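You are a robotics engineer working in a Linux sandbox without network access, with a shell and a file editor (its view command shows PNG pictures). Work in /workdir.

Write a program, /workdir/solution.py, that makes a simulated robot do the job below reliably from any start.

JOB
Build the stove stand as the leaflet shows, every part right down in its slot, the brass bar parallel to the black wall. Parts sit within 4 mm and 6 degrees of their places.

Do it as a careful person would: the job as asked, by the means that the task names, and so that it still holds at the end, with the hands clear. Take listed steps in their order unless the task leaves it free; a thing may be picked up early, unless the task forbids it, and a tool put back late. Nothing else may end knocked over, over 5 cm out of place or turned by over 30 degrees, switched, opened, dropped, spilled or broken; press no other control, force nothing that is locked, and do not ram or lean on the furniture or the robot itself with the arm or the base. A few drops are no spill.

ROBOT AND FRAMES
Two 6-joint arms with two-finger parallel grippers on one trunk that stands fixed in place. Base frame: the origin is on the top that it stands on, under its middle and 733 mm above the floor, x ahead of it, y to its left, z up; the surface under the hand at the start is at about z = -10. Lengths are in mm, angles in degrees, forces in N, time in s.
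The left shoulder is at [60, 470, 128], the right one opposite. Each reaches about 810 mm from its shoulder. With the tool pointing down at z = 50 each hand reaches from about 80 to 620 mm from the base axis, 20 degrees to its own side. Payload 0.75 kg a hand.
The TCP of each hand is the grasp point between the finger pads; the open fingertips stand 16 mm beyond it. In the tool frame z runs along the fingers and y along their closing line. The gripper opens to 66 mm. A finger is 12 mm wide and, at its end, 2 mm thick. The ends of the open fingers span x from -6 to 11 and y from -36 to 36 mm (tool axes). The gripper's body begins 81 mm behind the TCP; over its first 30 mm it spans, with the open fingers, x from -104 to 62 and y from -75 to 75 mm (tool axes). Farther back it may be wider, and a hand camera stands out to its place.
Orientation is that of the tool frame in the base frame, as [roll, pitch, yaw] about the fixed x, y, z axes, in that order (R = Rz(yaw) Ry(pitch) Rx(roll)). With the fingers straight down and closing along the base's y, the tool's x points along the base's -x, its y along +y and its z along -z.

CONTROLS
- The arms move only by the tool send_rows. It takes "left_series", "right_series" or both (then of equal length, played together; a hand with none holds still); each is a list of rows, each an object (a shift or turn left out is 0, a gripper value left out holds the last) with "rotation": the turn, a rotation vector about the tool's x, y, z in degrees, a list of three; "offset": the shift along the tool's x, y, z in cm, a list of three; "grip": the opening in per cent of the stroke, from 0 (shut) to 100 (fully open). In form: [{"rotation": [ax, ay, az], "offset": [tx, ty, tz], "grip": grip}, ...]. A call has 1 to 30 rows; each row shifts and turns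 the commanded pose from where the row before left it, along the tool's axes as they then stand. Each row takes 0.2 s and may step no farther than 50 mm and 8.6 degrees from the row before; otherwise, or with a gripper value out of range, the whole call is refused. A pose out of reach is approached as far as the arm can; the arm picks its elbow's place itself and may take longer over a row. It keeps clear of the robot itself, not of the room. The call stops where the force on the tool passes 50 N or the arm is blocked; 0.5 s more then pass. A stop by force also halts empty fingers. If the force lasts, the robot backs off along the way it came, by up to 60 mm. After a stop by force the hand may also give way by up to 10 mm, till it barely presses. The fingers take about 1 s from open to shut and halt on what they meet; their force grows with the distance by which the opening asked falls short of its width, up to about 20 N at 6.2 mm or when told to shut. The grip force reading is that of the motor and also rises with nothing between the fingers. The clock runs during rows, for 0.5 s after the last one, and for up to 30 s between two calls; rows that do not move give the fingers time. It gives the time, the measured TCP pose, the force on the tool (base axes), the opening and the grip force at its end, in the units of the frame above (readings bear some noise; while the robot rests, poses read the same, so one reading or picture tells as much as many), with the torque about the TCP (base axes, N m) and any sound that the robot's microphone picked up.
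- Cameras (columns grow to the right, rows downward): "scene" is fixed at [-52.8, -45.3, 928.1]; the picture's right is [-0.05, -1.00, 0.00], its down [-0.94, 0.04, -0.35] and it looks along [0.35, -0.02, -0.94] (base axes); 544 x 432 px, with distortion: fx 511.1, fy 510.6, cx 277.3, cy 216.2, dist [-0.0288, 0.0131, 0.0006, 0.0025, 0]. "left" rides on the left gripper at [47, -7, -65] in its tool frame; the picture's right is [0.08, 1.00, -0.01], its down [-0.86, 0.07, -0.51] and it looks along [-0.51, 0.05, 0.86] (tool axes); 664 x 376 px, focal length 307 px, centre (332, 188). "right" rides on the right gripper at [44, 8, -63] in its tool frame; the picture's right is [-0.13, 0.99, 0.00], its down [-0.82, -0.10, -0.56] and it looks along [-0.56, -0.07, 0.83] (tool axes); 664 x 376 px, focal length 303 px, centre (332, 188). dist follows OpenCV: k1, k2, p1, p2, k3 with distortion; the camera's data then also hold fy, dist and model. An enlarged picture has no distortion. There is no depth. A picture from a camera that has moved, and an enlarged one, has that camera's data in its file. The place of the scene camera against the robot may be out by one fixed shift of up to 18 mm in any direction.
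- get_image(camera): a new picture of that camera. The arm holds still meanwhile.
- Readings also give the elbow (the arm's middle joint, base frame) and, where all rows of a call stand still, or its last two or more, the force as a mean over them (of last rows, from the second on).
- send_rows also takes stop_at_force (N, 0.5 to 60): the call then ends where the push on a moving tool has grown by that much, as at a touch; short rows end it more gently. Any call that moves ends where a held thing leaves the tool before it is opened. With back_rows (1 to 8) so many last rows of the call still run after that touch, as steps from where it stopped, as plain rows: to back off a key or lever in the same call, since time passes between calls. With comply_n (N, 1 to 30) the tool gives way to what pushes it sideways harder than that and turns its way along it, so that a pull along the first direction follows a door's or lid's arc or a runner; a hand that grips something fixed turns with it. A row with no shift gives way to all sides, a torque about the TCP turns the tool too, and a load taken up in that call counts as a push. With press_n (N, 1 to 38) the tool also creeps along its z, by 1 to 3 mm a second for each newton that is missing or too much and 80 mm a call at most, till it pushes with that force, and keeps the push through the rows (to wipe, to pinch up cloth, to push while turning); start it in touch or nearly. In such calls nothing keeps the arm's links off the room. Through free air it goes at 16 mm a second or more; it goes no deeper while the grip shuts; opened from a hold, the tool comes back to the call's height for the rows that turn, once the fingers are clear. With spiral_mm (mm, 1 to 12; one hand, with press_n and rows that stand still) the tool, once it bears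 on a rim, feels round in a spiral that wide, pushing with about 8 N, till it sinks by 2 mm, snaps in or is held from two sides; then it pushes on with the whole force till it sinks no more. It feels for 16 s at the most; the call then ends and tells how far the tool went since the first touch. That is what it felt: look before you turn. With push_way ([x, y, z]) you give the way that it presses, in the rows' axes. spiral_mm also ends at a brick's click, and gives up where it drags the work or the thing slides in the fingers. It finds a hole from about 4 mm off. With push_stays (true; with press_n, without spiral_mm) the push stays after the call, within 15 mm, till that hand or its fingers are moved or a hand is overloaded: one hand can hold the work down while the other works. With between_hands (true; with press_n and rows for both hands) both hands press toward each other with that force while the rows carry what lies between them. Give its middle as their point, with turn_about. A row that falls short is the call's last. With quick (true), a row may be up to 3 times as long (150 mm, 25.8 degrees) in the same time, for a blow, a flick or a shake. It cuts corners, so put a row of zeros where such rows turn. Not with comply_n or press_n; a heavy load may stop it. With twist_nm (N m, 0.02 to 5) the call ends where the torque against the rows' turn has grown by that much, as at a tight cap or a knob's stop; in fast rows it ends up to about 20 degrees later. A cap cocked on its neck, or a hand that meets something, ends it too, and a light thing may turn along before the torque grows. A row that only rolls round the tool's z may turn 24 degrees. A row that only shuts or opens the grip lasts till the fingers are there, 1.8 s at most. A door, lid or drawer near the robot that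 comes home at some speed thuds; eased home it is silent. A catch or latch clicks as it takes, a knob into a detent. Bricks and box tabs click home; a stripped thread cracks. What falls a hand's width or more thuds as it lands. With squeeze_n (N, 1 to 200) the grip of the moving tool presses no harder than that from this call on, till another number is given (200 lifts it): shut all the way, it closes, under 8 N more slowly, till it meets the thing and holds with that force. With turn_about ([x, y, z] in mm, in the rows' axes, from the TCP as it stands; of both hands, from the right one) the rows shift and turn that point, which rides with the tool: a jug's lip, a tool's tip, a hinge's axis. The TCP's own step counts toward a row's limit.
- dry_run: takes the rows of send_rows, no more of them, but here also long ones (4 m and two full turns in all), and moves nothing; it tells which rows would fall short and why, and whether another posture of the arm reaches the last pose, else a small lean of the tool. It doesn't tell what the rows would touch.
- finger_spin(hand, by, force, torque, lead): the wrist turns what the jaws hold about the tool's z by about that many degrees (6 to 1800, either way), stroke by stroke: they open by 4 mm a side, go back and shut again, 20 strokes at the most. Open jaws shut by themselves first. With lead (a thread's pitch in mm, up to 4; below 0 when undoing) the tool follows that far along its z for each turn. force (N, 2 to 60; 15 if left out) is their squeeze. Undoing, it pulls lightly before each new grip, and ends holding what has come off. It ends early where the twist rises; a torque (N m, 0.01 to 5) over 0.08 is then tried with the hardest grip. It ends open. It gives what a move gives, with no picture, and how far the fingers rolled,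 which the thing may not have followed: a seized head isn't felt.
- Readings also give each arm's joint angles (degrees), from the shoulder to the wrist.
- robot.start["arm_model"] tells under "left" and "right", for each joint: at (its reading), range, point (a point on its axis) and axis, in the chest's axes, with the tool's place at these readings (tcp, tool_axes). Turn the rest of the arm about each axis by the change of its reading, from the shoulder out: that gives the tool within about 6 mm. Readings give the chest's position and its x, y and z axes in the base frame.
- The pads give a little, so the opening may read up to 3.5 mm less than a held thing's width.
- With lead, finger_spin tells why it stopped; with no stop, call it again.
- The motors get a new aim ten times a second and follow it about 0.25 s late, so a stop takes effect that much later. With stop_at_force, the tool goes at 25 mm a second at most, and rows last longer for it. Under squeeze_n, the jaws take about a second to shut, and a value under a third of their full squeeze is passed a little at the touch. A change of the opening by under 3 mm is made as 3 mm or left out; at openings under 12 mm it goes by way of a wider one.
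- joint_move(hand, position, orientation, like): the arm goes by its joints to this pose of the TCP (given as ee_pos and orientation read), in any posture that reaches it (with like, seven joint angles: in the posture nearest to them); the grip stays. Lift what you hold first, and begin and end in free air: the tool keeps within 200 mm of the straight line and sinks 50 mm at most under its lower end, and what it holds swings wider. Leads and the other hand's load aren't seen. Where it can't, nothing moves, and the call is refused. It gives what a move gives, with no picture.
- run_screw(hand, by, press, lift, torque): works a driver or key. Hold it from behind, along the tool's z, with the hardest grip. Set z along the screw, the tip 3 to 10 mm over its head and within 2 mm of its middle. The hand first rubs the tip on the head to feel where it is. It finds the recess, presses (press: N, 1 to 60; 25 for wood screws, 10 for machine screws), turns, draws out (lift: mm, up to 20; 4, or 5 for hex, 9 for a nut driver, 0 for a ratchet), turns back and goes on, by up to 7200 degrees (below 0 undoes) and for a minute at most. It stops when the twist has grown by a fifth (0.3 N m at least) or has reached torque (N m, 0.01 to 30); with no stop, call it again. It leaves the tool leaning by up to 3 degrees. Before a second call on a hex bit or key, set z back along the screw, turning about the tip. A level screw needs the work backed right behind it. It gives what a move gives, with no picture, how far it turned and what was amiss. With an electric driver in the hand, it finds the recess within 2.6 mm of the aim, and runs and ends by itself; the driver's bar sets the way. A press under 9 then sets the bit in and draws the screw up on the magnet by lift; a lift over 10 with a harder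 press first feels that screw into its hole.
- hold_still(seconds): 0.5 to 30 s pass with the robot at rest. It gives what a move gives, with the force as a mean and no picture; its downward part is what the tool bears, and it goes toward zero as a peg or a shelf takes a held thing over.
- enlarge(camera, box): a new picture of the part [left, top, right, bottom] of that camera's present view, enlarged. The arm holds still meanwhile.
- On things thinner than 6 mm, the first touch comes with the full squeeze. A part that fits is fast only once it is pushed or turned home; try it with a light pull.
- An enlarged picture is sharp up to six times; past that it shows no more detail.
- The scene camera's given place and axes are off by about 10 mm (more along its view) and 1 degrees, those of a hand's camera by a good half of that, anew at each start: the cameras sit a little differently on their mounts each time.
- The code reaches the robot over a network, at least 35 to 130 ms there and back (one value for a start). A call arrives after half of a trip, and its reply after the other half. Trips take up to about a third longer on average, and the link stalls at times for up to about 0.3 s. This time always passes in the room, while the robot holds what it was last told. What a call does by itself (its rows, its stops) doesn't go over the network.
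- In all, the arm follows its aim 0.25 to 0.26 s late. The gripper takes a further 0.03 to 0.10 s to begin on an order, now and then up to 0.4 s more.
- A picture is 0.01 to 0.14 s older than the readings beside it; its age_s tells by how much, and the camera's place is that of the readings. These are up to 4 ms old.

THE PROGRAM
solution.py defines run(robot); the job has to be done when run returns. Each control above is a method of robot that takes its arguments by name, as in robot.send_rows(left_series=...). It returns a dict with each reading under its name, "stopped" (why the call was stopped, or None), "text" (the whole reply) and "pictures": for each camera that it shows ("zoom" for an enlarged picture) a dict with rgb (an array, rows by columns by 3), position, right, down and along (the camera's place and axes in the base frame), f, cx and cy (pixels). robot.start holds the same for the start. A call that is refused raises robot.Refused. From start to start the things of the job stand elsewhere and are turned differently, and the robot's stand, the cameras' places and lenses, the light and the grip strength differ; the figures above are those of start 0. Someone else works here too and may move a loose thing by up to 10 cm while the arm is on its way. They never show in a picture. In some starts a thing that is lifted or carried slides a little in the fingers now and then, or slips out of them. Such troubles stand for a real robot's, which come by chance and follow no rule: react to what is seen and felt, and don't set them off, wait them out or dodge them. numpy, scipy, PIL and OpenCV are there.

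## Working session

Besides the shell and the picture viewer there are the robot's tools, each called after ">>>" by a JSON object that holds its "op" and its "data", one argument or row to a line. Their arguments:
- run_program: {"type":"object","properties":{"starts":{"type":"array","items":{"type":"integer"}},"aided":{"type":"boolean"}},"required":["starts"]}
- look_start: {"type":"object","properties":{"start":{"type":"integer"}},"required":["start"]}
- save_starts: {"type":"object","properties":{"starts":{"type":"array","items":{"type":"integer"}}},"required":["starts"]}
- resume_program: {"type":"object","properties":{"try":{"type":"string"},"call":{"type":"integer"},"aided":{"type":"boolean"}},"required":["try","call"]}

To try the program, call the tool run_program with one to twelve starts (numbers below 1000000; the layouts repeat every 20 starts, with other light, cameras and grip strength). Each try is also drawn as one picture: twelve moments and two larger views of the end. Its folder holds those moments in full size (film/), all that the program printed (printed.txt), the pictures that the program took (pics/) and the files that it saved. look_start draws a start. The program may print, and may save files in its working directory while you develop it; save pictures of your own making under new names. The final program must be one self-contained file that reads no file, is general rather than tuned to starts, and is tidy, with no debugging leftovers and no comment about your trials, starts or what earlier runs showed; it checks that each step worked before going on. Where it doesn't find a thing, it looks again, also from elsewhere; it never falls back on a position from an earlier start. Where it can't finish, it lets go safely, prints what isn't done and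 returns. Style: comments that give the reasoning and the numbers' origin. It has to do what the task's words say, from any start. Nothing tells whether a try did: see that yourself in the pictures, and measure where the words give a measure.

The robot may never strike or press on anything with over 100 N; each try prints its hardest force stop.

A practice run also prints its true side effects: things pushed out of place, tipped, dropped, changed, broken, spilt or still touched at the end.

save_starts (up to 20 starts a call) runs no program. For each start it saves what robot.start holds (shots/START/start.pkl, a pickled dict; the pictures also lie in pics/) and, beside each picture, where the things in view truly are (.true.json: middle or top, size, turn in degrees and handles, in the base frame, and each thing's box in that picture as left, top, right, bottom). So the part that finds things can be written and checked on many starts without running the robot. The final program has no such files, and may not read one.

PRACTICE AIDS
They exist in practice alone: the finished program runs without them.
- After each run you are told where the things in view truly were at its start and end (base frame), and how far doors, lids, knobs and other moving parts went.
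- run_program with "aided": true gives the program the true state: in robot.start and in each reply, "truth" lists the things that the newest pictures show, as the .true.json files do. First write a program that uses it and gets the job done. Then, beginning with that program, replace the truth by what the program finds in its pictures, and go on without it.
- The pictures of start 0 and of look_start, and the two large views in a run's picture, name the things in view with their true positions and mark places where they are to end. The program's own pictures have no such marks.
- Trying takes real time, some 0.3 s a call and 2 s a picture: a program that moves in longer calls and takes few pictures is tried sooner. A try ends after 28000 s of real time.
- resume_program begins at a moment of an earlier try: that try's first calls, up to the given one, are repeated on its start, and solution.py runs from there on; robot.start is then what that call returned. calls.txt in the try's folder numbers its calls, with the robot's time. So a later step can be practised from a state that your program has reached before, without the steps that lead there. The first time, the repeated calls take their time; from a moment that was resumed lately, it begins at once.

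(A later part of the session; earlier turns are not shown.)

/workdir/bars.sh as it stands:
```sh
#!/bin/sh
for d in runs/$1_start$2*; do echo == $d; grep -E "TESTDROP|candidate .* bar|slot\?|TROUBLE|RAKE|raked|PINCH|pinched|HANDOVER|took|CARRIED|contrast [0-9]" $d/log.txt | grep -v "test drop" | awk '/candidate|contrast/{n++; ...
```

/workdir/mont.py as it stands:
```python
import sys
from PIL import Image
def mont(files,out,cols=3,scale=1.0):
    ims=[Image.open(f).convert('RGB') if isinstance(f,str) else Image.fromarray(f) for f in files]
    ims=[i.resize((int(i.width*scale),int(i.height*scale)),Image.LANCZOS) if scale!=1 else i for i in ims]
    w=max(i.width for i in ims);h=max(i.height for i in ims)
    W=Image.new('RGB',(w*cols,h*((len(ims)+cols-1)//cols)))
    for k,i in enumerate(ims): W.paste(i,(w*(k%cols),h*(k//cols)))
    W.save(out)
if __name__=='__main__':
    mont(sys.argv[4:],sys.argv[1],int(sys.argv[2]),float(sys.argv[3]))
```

>>> {"op": "run_program", "data": {
  "starts": [61,62,64,65,66,67,68,69,70,72,74,78]
}}

```text
start 61: the program ran to its end; ended at 1620 s after 781 calls; force stops 0; side effects: ss bar1 was dropped, not set down; picture: runs/034_start61/film.png
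truly, at the start (base frame, mm): cast foot middle [421.0, -88.0, 5.0], turned -92.0 degrees; priming dish middle [223.0, 110.0, 0.0], turned 136.0 degrees; purple burner middle [201.0, 9.0, 12.0], turned 35.0 degrees; grooved post middle [403.0, 249.0, 51.0], turned 97.0 degrees; grooved post middle [410.0, 192.0, 51.0], turned -80.0 degrees; grooved post middle [417.0, 135.0, 51.0], turned -80.0 degrees; grooved post middle [423.0, 78.0, 51.0], turned 97.0 degrees; vented wall middle [257.0, -464.0, 38.0], turned 163.0 degrees; vented wall middle [270.0, -423.0, 38.0], turned 163.0 degrees; vented wall middle [283.0, -381.0, 38.0], turned 163.0 degrees; port wall middle [295.0, -342.0, 38.0], turned 163.0 degrees; brass cross bar middle [321.0, -257.0, 18.0], turned 163.0 degrees; steel cross bar middle [309.0, -298.0, 18.0], turned -17.0 degrees; post holder middle [413.0, 163.0, 4.0], turned -83.0 degrees; plate holder middle [289.0, -360.0, 3.0], turned -107.0 degrees; leaflet middle [693.0, 9.0, 134.0], turned -104.0 degrees
truly, at the end (base frame, mm): cast foot middle [302.0, -27.0, 5.0], turned -65.0 degrees; priming dish middle [304.0, -27.0, 21.0], turned -142.0 degrees; purple burner middle [305.0, -27.0, 35.0], turned 60.0 degrees; grooved post middle [381.0, -56.0, 50.0], turned 25.0 degrees; grooved post middle [273.0, -106.0, 50.0], turned -66.0 degrees; grooved post middle [331.0, 51.0, 50.0], turned -65.0 degrees; grooved post middle [223.0, 2.0, 50.0], turned 115.0 degrees; vented wall middle [357.0, -3.0, 59.0], turned 115.0 degrees; vented wall middle [278.0, 26.0, 59.0], turned 25.0 degrees; vented wall middle [327.0, -82.0, 59.0], turned -155.0 degrees; port wall middle [249.0, -53.0, 59.0], turned -66.0 degrees; brass cross bar middle [302.0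, -28.0, 98.0], turned -66.0 degrees; steel cross bar middle [337.0, -167.0, 4.0], turned 4.0 degrees; plate holder middle [300.0, -333.0, 3.0], turned -108.0 degrees; post holder middle [406.0, 172.0, 4.0], turned -83.0 degrees
Not done: the steel bar is nowhere that it could be picked up from.
Parts still to be fitted: steel bar

start 62: the program ran to its end; ended at 1456 s after 695 calls; force stops 0; side effects: none; picture: runs/034_start62/film.png
truly, at the start (base frame, mm): cast foot middle [270.0, 16.0, 8.0], turned 4.0 degrees; priming dish middle [509.0, 213.0, 4.0], turned -127.0 degrees; purple burner middle [225.0, 238.0, 15.0], turned 58.0 degrees; grooved post middle [392.0, 328.0, 50.0], turned -11.0 degrees; grooved post middle [376.0, 280.0, 50.0], turned 72.0 degrees; grooved post middle [360.0, 231.0, 50.0], turned 72.0 degrees; grooved post middle [345.0, 182.0, 50.0], turned 72.0 degrees; vented wall middle [266.0, -334.0, 38.0], turned -167.0 degrees; vented wall middle [258.0, -297.0, 38.0], turned -167.0 degrees; vented wall middle [249.0, -259.0, 38.0], turned -167.0 degrees; port wall middle [241.0, -223.0, 38.0], turned -167.0 degrees; brass cross bar middle [223.0, -145.0, 20.0], turned -167.0 degrees; steel cross bar middle [231.0, -183.0, 20.0], turned -167.0 degrees; post holder middle [368.0, 255.0, 7.0], turned -108.0 degrees; plate holder middle [245.0, -240.0, 6.0], turned -77.0 degrees; leaflet middle [575.0, -70.0, 128.0], turned -103.0 degrees
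truly, at the end (base frame, mm): cast foot middle [262.0, -10.0, 8.0], turned 5.0 degrees; priming dish middle [262.0, -11.0, 23.0], turned 179.0 degrees; purple burner middle [262.0, -12.0, 35.0], turned 93.0 degrees; grooved post middle [213.0, -68.0, 49.0], turned -86.0 degrees; grooved post middle [320.0, -59.0, 49.0], turned -175.0 degrees; grooved post middle [310.0, 47.0, 49.0], turned 5.0 degrees; grooved post middle [204.0, 38.0, 49.0], turned 5.0 degrees; vented wall middle [257.0, 42.0, 57.0], turned 5.0 degrees; vented wall middle [316.0, -7.0, 57.0], turned 95.0 degrees; vented wall middle [265.0, -63.0, 57.0], turned -176.0 degrees; port wall middle [208.0, -15.0, 57.0], turned -85.0 degrees; brass cross bar middle [262.0, -11.0, 91.0], turned -86.0 degrees; steel cross bar middle [261.0, -11.0, 91.0], turned -176.0 degrees; post holder middle [366.0, 256.0, 7.0], turned -107.0 degrees; plate holder middle [246.0, -251.0, 6.0], turned -79.0 degrees
The stand is built.

start 64: the program ran to its end; ended at 1038 s after 562 calls; force stops 0; side effects: none; picture: runs/034_start64/film.png
truly, at the start (base frame, mm): cast foot middle [233.0, 3.0, 3.0], turned -176.0 degrees; priming dish middle [430.0, 11.0, -1.0], turned -2.0 degrees; purple burner middle [227.0, 182.0, 8.0], turned -29.0 degrees; grooved post middle [328.0, 344.0, 41.0], turned 101.0 degrees; grooved post middle [337.0, 298.0, 41.0], turned 101.0 degrees; grooved post middle [346.0, 252.0, 41.0], turned -169.0 degrees; grooved post middle [354.0, 206.0, 41.0], turned 101.0 degrees; vented wall middle [246.0, -305.0, 30.0], turned 148.0 degrees; vented wall middle [264.0, -274.0, 30.0], turned 148.0 degrees; vented wall middle [283.0, -244.0, 30.0], turned -31.0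 degrees; port wall middle [301.0, -215.0, 30.0], turned 148.0 degrees; brass cross bar middle [340.0, -153.0, 13.0], turned 148.0 degrees; steel cross bar middle [321.0, -183.0, 13.0], turned 148.0 degrees; plate holder middle [293.0, -229.0, 1.0], turned -122.0 degrees; leaflet middle [579.0, -78.0, 124.0], turned -100.0 degrees; post holder middle [341.0, 275.0, 2.0], turned -79.0 degrees
truly, at the end (base frame, mm): cast foot middle [233.0, 3.0, 3.0], turned -176.0 degrees; priming dish middle [234.0, 2.0, 16.0], turned 90.0 degrees; purple burner middle [234.0, 2.0, 27.0], turned -25.0 degrees; grooved post middle [285.0, -43.0, 40.0], turned 4.0 degrees; grooved post middle [279.0, 54.0, 40.0], turned 4.0 degrees; grooved post middle [182.0, 48.0, 40.0], turned -176.0 degrees; grooved post middle [188.0, -49.0, 40.0], turned 94.0 degrees; vented wall middle [230.0, 51.0, 47.0], turned 4.0 degrees; vented wall middle [282.0, 5.0, 47.0], turned -87.0 degrees; vented wall middle [237.0, -46.0, 47.0], turned 4.0 degrees; port wall middle [185.0, 0.0, 47.0], turned -86.0 degrees; brass cross bar middle [233.0, 2.0, 79.0], turned -86.0 degrees; steel cross bar middle [233.0, 3.0, 79.0], turned 3.0 degrees; post holder middle [339.0, 277.0, 2.0], turned -80.0 degrees; plate holder middle [290.0, -232.0, 1.0], turned -122.0 degrees
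The stand is built.

start 65: the program ran to its end; ended at 1090 s after 593 calls; force stops 0; side effects: none; picture: runs/034_start65/film.png
truly, at the start (base frame, mm): cast foot middle [185.0, 61.0, 8.0], turned -69.0 degrees; priming dish middle [164.0, 254.0, 4.0], turned 169.0 degrees; purple burner middle [355.0, 39.0, 13.0], turned -81.0 degrees; grooved post middle [377.0, 327.0, 47.0], turned 77.0 degrees; grooved post middle [366.0, 280.0, 47.0], turned 77.0 degrees; grooved post middle [355.0, 233.0, 47.0], turned 77.0 degrees; grooved post middle [344.0, 186.0, 47.0], turned 161.0 degrees; vented wall middle [267.0, -311.0, 36.0], turned 166.0 degrees; vented wall middle [276.0, -276.0, 36.0], turned 166.0 degrees; vented wall middle [285.0, -240.0, 36.0], turned 166.0 degrees; port wall middle [294.0, -205.0, 36.0], turned 166.0 degrees; brass cross bar middle [312.0, -134.0, 18.0], turned 166.0 degrees; steel cross bar middle [303.0, -169.0, 18.0], turned 166.0 degrees; plate holder middle [289.0, -222.0, 6.0], turned -104.0 degrees; post holder middle [360.0, 257.0, 7.0], turned -103.0 degrees; leaflet middle [586.0, 136.0, 125.0], turned -93.0 degrees
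truly, at the end (base frame, mm): cast foot middle [174.0, 31.0, 8.0], turned -65.0 degrees; priming dish middle [173.0, 31.0, 21.0], turned 169.0 degrees; purple burner middle [172.0, 30.0, 33.0], turned -86.0 degrees; grooved post middle [150.0, -36.0, 46.0], turned 25.0 degrees; grooved post middle [241.0, 6.0, 46.0], turned 24.0 degrees; grooved post middle [107.0, 55.0, 46.0], turned 25.0 degrees; grooved post middle [199.0, 97.0, 46.0], turned 115.0 degrees; vented wall middle [152.0, 76.0, 53.0], turned -155.0 degrees; vented wall middle [221.0, 51.0, 53.0], turned 115.0 degrees; vented wall middle [195.0, -15.0, 53.0], turned -155.0 degrees; port wall middle [129.0, 9.0, 53.0], turned -65.0 degrees; brass cross bar middle [173.0, 30.0, 86.0], turned -65.0 degrees; steel cross bar middle [173.0, 29.0, 86.0], turned -155.0 degrees; post holder middle [354.0, 261.0, 7.0], turned -103.0 degrees; plate holder middle [291.0, -222.0, 6.0], turned -104.0 degrees
The stand is built.

start 66: the program ran to its end; ended at 1339 s after 573 calls; force stops 0; side effects: ss bar0 was dropped, not set down; picture: runs/034_start66/film.png
truly, at the start (base frame, mm): cast foot middle [276.0, 18.0, 5.0], turned 22.0 degrees; priming dish middle [388.0, 102.0, 1.0], turned 10.0 degrees; purple burner middle [150.0, 275.0, 11.0], turned -116.0 degrees; grooved post middle [348.0, 326.0, 46.0], turned 104.0 degrees; grooved post middle [360.0, 277.0, 46.0], turned 104.0 degrees; grooved post middle [373.0, 228.0, 46.0], turned 104.0 degrees; grooved post middle [385.0, 178.0, 46.0], turned -161.0 degrees; vented wall middle [414.0, -363.0, 34.0], turned -143.0 degrees; vented wall middle [391.0, -331.0, 34.0], turned -143.0 degrees; vented wall middle [368.0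, -300.0, 34.0], turned -143.0 degrees; port wall middle [345.0, -269.0, 34.0], turned -143.0 degrees; brass cross bar middle [299.0, -207.0, 16.0], turned -143.0 degrees; steel cross bar middle [322.0, -238.0, 16.0], turned -143.0 degrees; plate holder middle [356.0, -285.0, 3.0], turned -53.0 degrees; post holder middle [366.0, 252.0, 4.0], turned -76.0 degrees; leaflet middle [699.0, -8.0, 140.0], turned -77.0 degrees
truly, at the end (base frame, mm): cast foot middle [276.0, 18.0, 5.0], turned 22.0 degrees; priming dish middle [275.0, 18.0, 19.0], turned 66.0 degrees; purple burner middle [274.0, 18.0, 31.0], turned -124.0 degrees; grooved post middle [304.0, 87.0, 45.0], turned 23.0 degrees; grooved post middle [206.0, 46.0, 45.0], turned 111.0 degrees; grooved post middle [247.0, -52.0, 45.0], turned 113.0 degrees; grooved post middle [344.0, -11.0, 45.0], turned -158.0 degrees; vented wall middle [295.0, -31.0, 53.0], turned -157.0 degrees; vented wall middle [256.0, 66.0, 53.0], turned 23.0 degrees; vented wall middle [324.0, 38.0, 53.0], turned 113.0 degrees; port wall middle [226.0, -4.0, 53.0], turned -67.0 degrees; brass cross bar middle [308.0, -119.0, 4.0], turned -114.0 degrees; steel cross bar middle [322.0, -240.0, 16.0], turned -144.0 degrees; plate holder middle [356.0, -286.0, 3.0], turned -54.0 degrees; post holder middle [363.0, 255.0, 4.0], turned -76.0 degrees
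Not done: the brass bar is nowhere that it could be picked up from.
Parts still to be fitted: brass bar, steel bar

start 67: the program ran to its end; ended at 923 s after 501 calls; force stops 0; side effects: none; picture: runs/034_start67/film.png
truly, at the start (base frame, mm): cast foot middle [193.0, -54.0, 11.0], turned -167.0 degrees; priming dish middle [317.0, 187.0, 6.0], turned -123.0 degrees; purple burner middle [576.0, 395.0, 17.0], turned -70.0 degrees; grooved post middle [452.0, 181.0, 54.0], turned 104.0 degrees; grooved post middle [470.0, 130.0, 54.0], turned 110.0 degrees; grooved post middle [489.0, 80.0, 54.0], turned -63.0 degrees; grooved post middle [508.0, 29.0, 54.0], turned 110.0 degrees; vented wall middle [425.0, -332.0, 42.0], turned 5.0 degrees; vented wall middle [421.0, -291.0, 42.0], turned -174.0 degrees; vented wall middle [417.0, -250.0, 42.0], turned -174.0 degrees; port wall middle [413.0, -209.0, 42.0], turned -174.0 degrees; brass cross bar middle [405.0, -128.0, 22.0], turned -174.0 degrees; steel cross bar middle [409.0, -168.0, 22.0], turned 6.0 degrees; plate holder middle [415.0, -230.0, 8.0], turned -84.0 degrees; post holder middle [480.0, 105.0, 9.0], turned -70.0 degrees; leaflet middle [673.0, -62.0, 131.0], turned -100.0 degrees
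truly, at the end (base frame, mm): cast foot middle [193.0, -54.0, 11.0], turned -167.0 degrees; priming dish middle [193.0, -54.0, 26.0], turned -171.0 degrees; purple burner middle [193.0, -53.0, 39.0], turned -147.0 degrees; grooved post middle [261.0, -95.0, 53.0], turned 104.0 degrees; grooved post middle [151.0, -122.0, 53.0], turned 103.0 degrees; grooved post middle [235.0, 13.0, 53.0], turned -167.0 degrees; grooved post middle [125.0, -13.0, 53.0], turned 13.0 degrees; vented wall middle [180.0, 0.0, 61.0], turned 14.0 degrees; vented wall middle [248.0, -41.0, 61.0], turned -77.0 degrees; vented wall middle [205.0, -109.0, 61.0], turned -166.0 degrees; port wall middle [138.0, -68.0, 61.0], turned -76.0 degrees; brass cross bar middle [193.0, -55.0, 98.0], turned -76.0 degrees; steel cross bar middle [193.0, -55.0, 98.0], turned 14.0 degrees; plate holder middle [415.0, -234.0, 8.0], turned -84.0 degrees
The stand is built.

start 68: the program ran to its end; ended at 1465 s after 682 calls; force stops 0; side effects: none; picture: runs/034_start68/film.png
truly, at the start (base frame, mm): cast foot middle [340.0, 83.0, 9.0], turned 101.0 degrees; priming dish middle [214.0, 203.0, 6.0], turned -167.0 degrees; purple burner middle [253.0, 351.0, 14.0], turned 162.0 degrees; grooved post middle [427.0, 334.0, 45.0], turned 78.0 degrees; grooved post middle [417.0, 291.0, 45.0], turned 78.0 degrees; grooved post middle [408.0, 248.0, 45.0], turned 78.0 degrees; grooved post middle [399.0, 204.0, 45.0], turned 78.0 degrees; vented wall middle [383.0, -238.0, 35.0], turned -178.0 degrees; vented wall middle [382.0, -204.0, 35.0], turned -178.0 degrees; vented wall middle [381.0, -170.0, 35.0], turned -178.0 degrees; port wall middle [380.0, -138.0, 35.0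], turned -178.0 degrees; brass cross bar middle [377.0, -70.0, 19.0], turned -178.0 degrees; steel cross bar middle [378.0, -103.0, 19.0], turned -178.0 degrees; post holder middle [413.0, 269.0, 8.0], turned -102.0 degrees; leaflet middle [595.0, 59.0, 116.0], turned -80.0 degrees; plate holder middle [380.0, -154.0, 7.0], turned -88.0 degrees
truly, at the end (base frame, mm): cast foot middle [226.0, -15.0, 9.0], turned 174.0 degrees; priming dish middle [225.0, -14.0, 21.0], turned -83.0 degrees; purple burner middle [225.0, -13.0, 32.0], turned -144.0 degrees; grooved post middle [267.0, -65.0, 44.0], turned 175.0 degrees; grooved post middle [175.0, -56.0, 44.0], turned -6.0 degrees; grooved post middle [276.0, 26.0, 44.0], turned -6.0 degrees; grooved post middle [185.0, 36.0, 44.0], turned -6.0 degrees; vented wall middle [230.0, 30.0, 51.0], turned -6.0 degrees; vented wall middle [271.0, -19.0, 51.0], turned -96.0 degrees; vented wall middle [220.0, -61.0, 51.0], turned 174.0 degrees; port wall middle [181.0, -11.0, 51.0], turned -96.0 degrees; brass cross bar middle [224.0, -15.0, 81.0], turned -96.0 degrees; steel cross bar middle [281.0, -42.0, 76.0], turned -172.0 degrees; post holder middle [411.0, 268.0, 8.0], turned -102.0 degrees; plate holder middle [382.0, -154.0, 7.0], turned -89.0 degrees
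Not done: the steel bar is nowhere that it could be picked up from.
Parts still to be fitted: steel bar

start 69: the program ran to its end; ended at 1211 s after 633 calls; force stops 0; side effects: none; picture: runs/034_start69/film.png
truly, at the start (base frame, mm): cast foot middle [213.0, 0.0, 11.0], turned -172.0 degrees; priming dish middle [361.0, -4.0, 7.0], turned -85.0 degrees; purple burner middle [267.0, 259.0, 16.0], turned -92.0 degrees; grooved post middle [398.0, 334.0, 48.0], turned 87.0 degrees; grooved post middle [396.0, 288.0, 48.0], turned 87.0 degrees; grooved post middle [393.0, 242.0, 48.0], turned 87.0 degrees; grooved post middle [391.0, 196.0, 48.0], turned 87.0 degrees; vented wall middle [306.0, -317.0, 37.0], turned -168.0 degrees; vented wall middle [298.0, -283.0, 37.0], turned -168.0 degrees; vented wall middle [291.0, -249.0, 37.0], turned -168.0 degrees; port wall middle [284.0, -216.0, 37.0], turned -168.0 degrees; brass cross bar middle [269.0, -146.0, 21.0], turned -168.0 degrees; steel cross bar middle [276.0, -181.0, 21.0], turned -168.0 degrees; post holder middle [395.0, 265.0, 10.0], turned -93.0 degrees; plate holder middle [287.0, -232.0, 9.0], turned -78.0 degrees; leaflet middle [558.0, -17.0, 130.0], turned -95.0 degrees
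truly, at the end (base frame, mm): cast foot middle [213.0, 0.0, 11.0], turned -172.0 degrees; priming dish middle [213.0, 0.0, 24.0], turned -107.0 degrees; purple burner middle [214.0, 0.0, 35.0], turned -114.0 degrees; grooved post middle [267.0, -41.0, 47.0], turned 9.0 degrees; grooved post middle [173.0, -55.0, 47.0], turned 8.0 degrees; grooved post middle [253.0, 54.0, 47.0], turned 8.0 degrees; grooved post middle [159.0, 40.0, 47.0], turned 8.0 degrees; vented wall middle [206.0, 47.0, 54.0], turned 9.0 degrees; vented wall middle [261.0, 7.0, 54.0], turned -81.0 degrees; vented wall middle [220.0, -48.0, 54.0], turned -172.0 degrees; port wall middle [166.0, -8.0, 54.0], turned -81.0 degrees; brass cross bar middle [212.0, -1.0, 85.0], turned 98.0 degrees; steel cross bar middle [212.0, 0.0, 85.0], turned 8.0 degrees; post holder middle [385.0, 271.0, 10.0], turned -91.0 degrees; plate holder middle [288.0, -206.0, 9.0], turned -79.0 degrees
The stand is built.

start 70: the program ran to its end; ended at 990 s after 539 calls; force stops 0; side effects: none; picture: runs/034_start70/film.png
truly, at the start (base frame, mm): cast foot middle [285.0, -26.0, 6.0], turned -69.0 degrees; priming dish middle [157.0, 220.0, 2.0], turned 36.0 degrees; purple burner middle [120.0, 23.0, 11.0], turned 19.0 degrees; grooved post middle [367.0, 311.0, 42.0], turned 79.0 degrees; grooved post middle [362.0, 267.0, 42.0], turned 83.0 degrees; grooved post middle [357.0, 223.0, 42.0], turned 83.0 degrees; grooved post middle [351.0, 178.0, 42.0], turned 83.0 degrees; vented wall middle [144.0, -344.0, 32.0], turned -179.0 degrees; vented wall middle [143.0, -311.0, 32.0], turned -179.0 degrees; vented wall middle [142.0, -277.0, 32.0], turned -179.0 degrees; port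 wall middle [141.0, -244.0, 32.0], turned -179.0 degrees; brass cross bar middle [140.0, -175.0, 15.0], turned -179.0 degrees; steel cross bar middle [140.0, -209.0, 15.0], turned -179.0 degrees; leaflet middle [512.0, -115.0, 118.0], turned -101.0 degrees; post holder middle [359.0, 245.0, 5.0], turned -97.0 degrees; plate holder middle [142.0, -260.0, 4.0], turned -89.0 degrees
truly, at the end (base frame, mm): cast foot middle [285.0, -26.0, 6.0], turned -69.0 degrees; priming dish middle [285.0, -27.0, 18.0], turned 57.0 degrees; purple burner middle [285.0, -27.0, 29.0], turned 9.0 degrees; grooved post middle [345.0, -53.0, 41.0], turned 21.0 degrees; grooved post middle [258.0, -87.0, 41.0], turned 21.0 degrees; grooved post middle [311.0, 34.0, 41.0], turned 21.0 degrees; grooved post middle [225.0, 0.0, 41.0], turned 21.0 degrees; vented wall middle [302.0, -69.0, 48.0], turned -159.0 degrees; vented wall middle [268.0, 17.0, 48.0], turned 21.0 degrees; vented wall middle [328.0, -9.0, 48.0], turned 111.0 degrees; port wall middle [242.0, -43.0, 48.0], turned -69.0 degrees; brass cross bar middle [286.0, -26.0, 78.0], turned -68.0 degrees; steel cross bar middle [285.0, -26.0, 78.0], turned 22.0 degrees; post holder middle [356.0, 246.0, 5.0], turned -97.0 degrees; plate holder middle [143.0, -255.0, 4.0], turned -88.0 degrees
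The stand is built.

start 72: the program ran to its end; ended at 1136 s after 613 calls; force stops 0; side effects: none; picture: runs/034_start72/film.png
truly, at the start (base frame, mm): cast foot middle [240.0, 3.0, 4.0], turned 105.0 degrees; priming dish middle [-50.0, 280.0, 1.0], turned 109.0 degrees; purple burner middle [107.0, -4.0, 10.0], turned -16.0 degrees; grooved post middle [226.0, 343.0, 42.0], turned 93.0 degrees; grooved post middle [229.0, 297.0, 42.0], turned 93.0 degrees; grooved post middle [231.0, 250.0, 42.0], turned -81.0 degrees; grooved post middle [234.0, 204.0, 42.0], turned 93.0 degrees; vented wall middle [374.0, -293.0, 31.0], turned -152.0 degrees; vented wall middle [357.0, -262.0, 31.0], turned -152.0 degrees; vented wall middle [340.0, -231.0, 31.0], turned -152.0 degrees; port wall middle [324.0, -201.0, 31.0], turned -152.0 degrees; brass cross bar middle [290.0, -137.0, 15.0], turned -152.0 degrees; steel cross bar middle [307.0, -169.0, 15.0], turned -152.0 degrees; plate holder middle [332.0, -215.0, 3.0], turned -62.0 degrees; leaflet middle [474.0, 98.0, 125.0], turned -75.0 degrees; post holder middle [230.0, 274.0, 3.0], turned -87.0 degrees
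truly, at the end (base frame, mm): cast foot middle [239.0, 3.0, 4.0], turned 105.0 degrees; priming dish middle [240.0, 3.0, 17.0], turned -173.0 degrees; purple burner middle [240.0, 2.0, 29.0], turned 30.0 degrees; grooved post middle [180.0, 37.0, 41.0], turned 14.0 degrees; grooved post middle [273.0, 63.0, 41.0], turned 106.0 degrees; grooved post middle [299.0, -31.0, 41.0], turned -74.0 degrees; grooved post middle [205.0, -56.0, 41.0], turned 105.0 degrees; vented wall middle [227.0, 50.0, 48.0], turned 16.0 degrees; vented wall middle [287.0, 16.0, 48.0], turned 105.0 degrees; vented wall middle [252.0, -44.0, 48.0], turned -165.0 degrees; port wall middle [192.0, -10.0, 48.0], turned -75.0 degrees; brass cross bar middle [240.0, 3.0, 80.0], turned -75.0 degrees; steel cross bar middle [239.0, 3.0, 80.0], turned -165.0 degrees; post holder middle [229.0, 274.0, 3.0], turned -87.0 degrees; plate holder middle [344.0, -219.0, 3.0], turned -58.0 degrees
The stand is built.

start 74: the program ran to its end; ended at 1103 s after 598 calls; force stops 0; side effects: none; picture: runs/034_start74/film.png
truly, at the start (base frame, mm): cast foot middle [216.0, -110.0, 8.0], turned 34.0 degrees; priming dish middle [372.0, -136.0, 4.0], turned 53.0 degrees; purple burner middle [444.0, -51.0, 14.0], turned -9.0 degrees; grooved post middle [283.0, 196.0, 49.0], turned -12.0 degrees; grooved post middle [271.0, 147.0, 49.0], turned 77.0 degrees; grooved post middle [260.0, 98.0, 49.0], turned 75.0 degrees; grooved post middle [248.0, 49.0, 49.0], turned 74.0 degrees; vented wall middle [235.0, -540.0, 37.0], turned 169.0 degrees; vented wall middle [242.0, -502.0, 37.0], turned 169.0 degrees; vented wall middle [249.0, -465.0, 37.0], turned 169.0 degrees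; port wall middle [256.0, -427.0, 37.0], turned 169.0 degrees; brass cross bar middle [271.0, -352.0, 19.0], turned 169.0 degrees; steel cross bar middle [263.0, -390.0, 19.0], turned 169.0 degrees; plate holder middle [253.0, -446.0, 6.0], turned -101.0 degrees; post holder middle [266.0, 123.0, 7.0], turned -103.0 degrees
truly, at the end (base frame, mm): cast foot middle [141.0, -69.0, 8.0], turned 31.0 degrees; priming dish middle [142.0, -70.0, 22.0], turned 52.0 degrees; purple burner middle [141.0, -69.0, 34.0], turned -8.0 degrees; grooved post middle [212.0, -87.0, 48.0], turned -59.0 degrees; grooved post middle [69.0, -51.0, 48.0], turned 121.0 degrees; grooved post middle [159.0, 2.0, 48.0], turned 121.0 degrees; grooved post middle [123.0, -141.0, 48.0], turned 121.0 degrees; vented wall middle [185.0, -43.0, 55.0], turned -59.0 degrees; vented wall middle [168.0, -114.0, 55.0], turned -149.0 degrees; vented wall middle [114.0, -25.0, 55.0], turned 31.0 degrees; port wall middle [96.0, -97.0, 55.0], turned 121.0 degrees; brass cross bar middle [141.0, -69.0, 89.0], turned -58.0 degrees; steel cross bar middle [141.0, -69.0, 89.0], turned -149.0 degrees; plate holder middle [253.0, -447.0, 6.0], turned -101.0 degrees
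The stand is built.

start 78: the program ran to its end; ended at 1294 s after 633 calls; force stops 0; side effects: ss bar0 was dropped, not set down; picture: runs/034_start78/film.png
truly, at the start (base frame, mm): cast foot middle [297.0, 5.0, 7.0], turned 167.0 degrees; priming dish middle [219.0, 399.0, 3.0], turned -112.0 degrees; purple burner middle [107.0, 228.0, 12.0], turned -51.0 degrees; grooved post middle [369.0, 271.0, 44.0], turned 157.0 degrees; grooved post middle [350.0, 230.0, 44.0], turned 68.0 degrees; grooved post middle [331.0, 189.0, 44.0], turned 65.0 degrees; grooved post middle [311.0, 147.0, 44.0], turned 65.0 degrees; vented wall middle [281.0, -305.0, 33.0], turned -168.0 degrees; vented wall middle [274.0, -272.0, 33.0], turned -168.0 degrees; vented wall middle [267.0, -238.0, 33.0], turned -168.0 degrees; port wall middle [261.0, -206.0, 33.0], turned -168.0 degrees; brass cross bar middle [247.0, -136.0, 17.0], turned -168.0 degrees; steel cross bar middle [254.0, -170.0, 17.0], turned -168.0 degrees; post holder middle [340.0, 209.0, 6.0], turned -115.0 degrees; plate holder middle [264.0, -221.0, 5.0], turned -78.0 degrees; leaflet middle [586.0, 133.0, 120.0], turned -88.0 degrees
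truly, at the end (base frame, mm): cast foot middle [288.0, -22.0, 7.0], turned 169.0 degrees; priming dish middle [288.0, -22.0, 20.0], turned 142.0 degrees; purple burner middle [288.0, -22.0, 31.0], turned -32.0 degrees; grooved post middle [232.0, -60.0, 43.0], turned 79.0 degrees; grooved post middle [325.0, -77.0, 43.0], turned 169.0 degrees; grooved post middle [343.0, 15.0, 43.0], turned -11.0 degrees; grooved post middle [250.0, 33.0, 43.0], turned -11.0 degrees; vented wall middle [297.0, 23.0, 50.0], turned -11.0 degrees; vented wall middle [334.0, -30.0, 50.0], turned -101.0 degrees; vented wall middle [278.0, -69.0, 50.0], turned 169.0 degrees; port wall middle [241.0, -14.0, 50.0], turned -101.0 degrees; brass cross bar middle [261.0, -109.0, 6.0], turned -173.0 degrees; steel cross bar middle [254.0, -173.0, 17.0], turned -168.0 degrees; plate holder middle [264.0, -224.0, 5.0], turned -78.0 degrees; post holder middle [334.0, 214.0, 6.0], turned -115.0 degrees
Not done: the brass bar isn't where it should be.
Parts still to be fitted: brass bar, steel bar
```

```bash
cd /workdir && mkdir -p old/src034 && cp src/* old/src034/; for s in 61 66 68 78; do ./bars.sh 034 $s 16 | cut -c1-90; done; for s in 62 64 65 67 69 70 72 74; do echo "== $s $(grep -E 'TESTDROP|TROUBLE|RAKE|pinched|took' runs/034_start$s/log.txt | grep -v 'test drop' | awk '{printf "%s %s %s; ",$2,$3,($2=="TROUBLE"?$4" "$6:"")}')"; done; python3 mont.py /tmp/m.png 2 1.2 runs/034_start61/film/11_* runs/034_start66/film/11_* runs/034_start68/film/11_* runs/034_start78/film/11_*
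```

```text
== runs/034_start61
[94] TROUBLE the fingers don't get round the dish
[528] TESTDROP [ 346.48 -264.34  144.67]
[542] slot? [0.34, 0.38, 0.37, 0.47] [-1.6  -0.83 11.75 -6.71 -0.12 -0.38]
[549] slot? [0.19, 0.2, 0.21, 0.18] [ 0.63 -0.04  8.21 -0.05  0.15  0.54]
1 x [557] candidate brass bar 0.68 [ 313.35 -276.13   16.07] [ 2.2  -3.13] 0.88 489 [-0.34
[557] slot? [0.53, 0.45, 0.48, 0.54, 0.68] [  0.68   2.99  12.32   6.45 129.91 123.14]
[557] PINCH right [-14.6   0.   16. ] 0.4
[570] pinched 24.3 25.08 [-2.7 -2.7 12.1]
[571] HANDOVER left 0.92 [200.    60.   180.76] [-17.75   0.    26.3    0.    -8.     0.  
[583] took 2.1 24.3
[621] TESTDROP [339.92 -86.54 169.95]
[636] slot? [0.23, 0.25, 0.23, 0.26] [-1.73  0.13 11.23  1.05 -0.52  0.39]
[643] slot? [0.13, 0.11, 0.13, 0.35] [ 1.54 -0.7  11.89  6.64  0.01 -0.29]
[650] slot? [0.26, 0.26, 0.24, 0.24] [-2.77  0.82 -0.07  0.23 -0.28 -0.52]
[658] slot? [0.28, 0.25, 0.24, 0.44] [ 1.63 -0.98 11.48  4.88 -0.12 -0.07]
[658] TROUBLE the steel bar is nowhere that it could be picked up from
== runs/034_start66
[404] TESTDROP [295.27 -77.27 166.9 ]
[419] slot? [0.29, 0.33, 0.37] [ 1.52  0.03  8.16  0.24 -0.09  0.62]
[425] slot? [0.54, 0.33, 0.51] [ 1.52  0.08 -0.93 -0.8   0.12 -0.07]
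[432] slot? [0.28, 0.29, 0.31] [-0.1  -0.44  7.73  0.08 -0.08  0.53]
[440] slot? [0.28, 0.14, 0.41] [ 1.14  0.08  7.56  0.26  0.14 -0.02]
[440] TROUBLE the brass bar is nowhere that it could be picked up from
[451] slot? [0.31, 0.32, 0.31] [ 0.15  0.19  3.95 -0.13  0.12  1.41]
[457] slot? [0.54, 0.28, 0.51] [ 1.8   0.03 -0.98 -0.9   0.09 -0.06]
[464] slot? [0.27, 0.32, 0.28] [-4.41 -0.04  4.09 -1.58  0.01 -0.53]
[472] slot? [0.27, 0.15, 0.43] [ 0.81  0.05  7.53  0.37  0.14 -0.07]
[483] slot? [0.29, 0.34, 0.32] [ 1.63  0.19  4.74 -1.58  0.12 -0.02]
[489] slot? [0.52, 0.26, 0.49] [ 1.19  0.01 -1.02 -0.84  0.11 -0.03]
[496] slot? [0.31, 0.3, 0.29] [-0.69 -0.28  0.55  2.78 -0.12  0.37]
[504] slot? [0.29, 0.13, 0.42] [ 0.9   0.07  7.59 -1.6   0.17 -0.06]
[515] slot? [0.32, 0.32, 0.31] [ 0.88 -0.52  0.45  1.85 -0.03  0.78]
[521] slot? [0.53, 0.26, 0.48] [ 0.22  0.13 -1.02 -0.53  0.11 -0.02]
== runs/034_start68
[443] TESTDROP [393.71 -53.81 139.87]
2 x [457] candidate brass bar 0.65 [385.43 -72.09  19.56] [-0.12 -0.69] 0.83 723 [ 0.05  1
[457] slot? [0.32, 0.36, 0.26, 0.72, 0.65] [ -1.35  -0.68   8.27   5.48 123.05 125.59]
[457] PINCH right [-10.68   0.    16.  ] 0.29
[470] pinched 18.4 19.34 [-0.9 -2.2 12.3]
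[471] HANDOVER left 0.85 [200.    60.   190.59] [-17.75   0.    23.3    0.    -8.     0.  
[485] took 1.2 18.4
[523] TESTDROP [252.58 -10.47 140.95]
[537] slot? [0.21, 0.27, 0.21] [-2.89  0.01  4.24  3.38 -0.04 -0.14]
[543] slot? [0.41, 0.41, 0.54] [-0.15  0.25  6.98 -2.02 -0.11 -0.05]
[549] slot? [0.23, 0.27, 0.24] [ 0.87 -0.27  3.55  1.71 -0.01 -0.65]
[556] slot? [0.38, 0.35, 0.44] [ 0.68 -0.23  6.33  1.07  0.07  0.01]
[556] TROUBLE the steel bar is nowhere that it could be picked up from
[567] slot? [0.26, 0.28, 0.23] [-2.64 -0.18  3.78  2.17 -0.   -0.69]
[573] slot? [0.39, 0.41, 0.56] [ 1.58  0.24  7.   -2.2  -0.04 -0.06]
[579] slot? [0.22, 0.22, 0.19] [ 0.57  0.67  0.57  1.45  0.03 -1.11]
== runs/034_start78
[452] TESTDROP [259.21 -85.29 157.71]
[466] slot? [0.25, 0.24, 0.2] [-1.41  0.21 -0.08 -1.44  0.04  0.41]
[472] slot? [0.55, 0.39, 0.48] [ 1.7   0.54 -1.83 -4.13  0.04 -0.36]
[478] slot? [0.23, 0.25, 0.24] [-1.45  0.19  3.98  0.08  0.09 -1.1 ]
[485] slot? [0.44, 0.64, 0.62] [-2.15 -0.53  4.38  4.64  0.11  0.19]
[494] TROUBLE the brass bar isn't where it should be
[505] slot? [0.55, 0.39, 0.46] [ 1.41  0.53 -1.76 -4.27  0.02 -0.16]
[511] slot? [0.22, 0.2, 0.18] [ 7.91  0.03 -0.31 -0.78  0.04  0.63]
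[518] slot? [0.45, 0.63, 0.61] [-0.28 -0.52  4.4   4.65  0.09  0.15]
[538] slot? [0.54, 0.37, 0.45] [ 1.9   0.48 -1.93 -4.15  0.05 -0.23]
[544] slot? [0.22, 0.22, 0.19] [ 0.03  0.29 -0.15 -0.48  0.04  0.07]
[551] slot? [0.42, 0.64, 0.61] [ 1.56 -0.52  4.47  4.37  0.13  0.18]
[571] slot? [0.53, 0.39, 0.47] [ 1.6   0.47 -1.87 -4.28  0.02 -0.22]
[577] slot? [0.24, 0.24, 0.22] [-1.8  -0.11  3.6  -0.86 -0.03 -0.3 ]
[584] slot? [0.43, 0.66, 0.64] [-2.64 -0.55  4.4   4.55  0.08  0.2 ]
[604] slot? [0.55, 0.4, 0.45] [ 1.43  0.62 -1.82 -4.09  0.03 -0.15]
== 62 TESTDROP [ ; TROUBLE stopped in 6; TESTDROP [243.27 ; RAKE right ; TROUBLE the steel is; RAKE right ; RAKE right ; RAKE right ; pinched 21.7 ; took 1.5 ; 
== 64 TESTDROP [ ; pinched 1.4 ; TROUBLE the brass isn't; TROUBLE the brass isn't; TESTDROP [ ; pinched 19.6 ; took 1.4 ; 
== 65 TESTDROP [ ; RAKE right ; pinched 0.0 ; TROUBLE the brass isn't; pinched 20.9 ; took 2.3 ; TESTDROP [236.51 ; pinched 20.6 ; took 2.0 ; 
== 67 TROUBLE the post where; TESTDROP [ ; TESTDROP [ ; 
== 69 TROUBLE stopped in 7; TESTDROP [ ; pinched 19.2 ; took 1.3 ; TESTDROP [257.11 ; RAKE right ; pinched 0.0 ; TROUBLE the steel isn't; RAKE right ; pinched 0.0 ; TROUBLE the steel isn't; pinched 19.2 ; took 1.3 ; 
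== 70 TESTDROP [ ; pinched 18.6 ; took 1.3 ; TESTDROP [ ; pinched 18.6 ; took 1.1 ; 
== 72 TROUBLE stopped in 6; TESTDROP [274.08 ; RAKE right ; pinched 0.0 ; TROUBLE the brass isn't; pinched 19.5 ; took 1.4 ; TESTDROP [ ; pinched 19.4 ; took 1.3 ; 
== 74 TESTDROP [ ; TROUBLE the brass isn't; pinched 21.2 ; took 1.6 ; TESTDROP [ ; pinched 21.2 ; took 1.6 ; 
```

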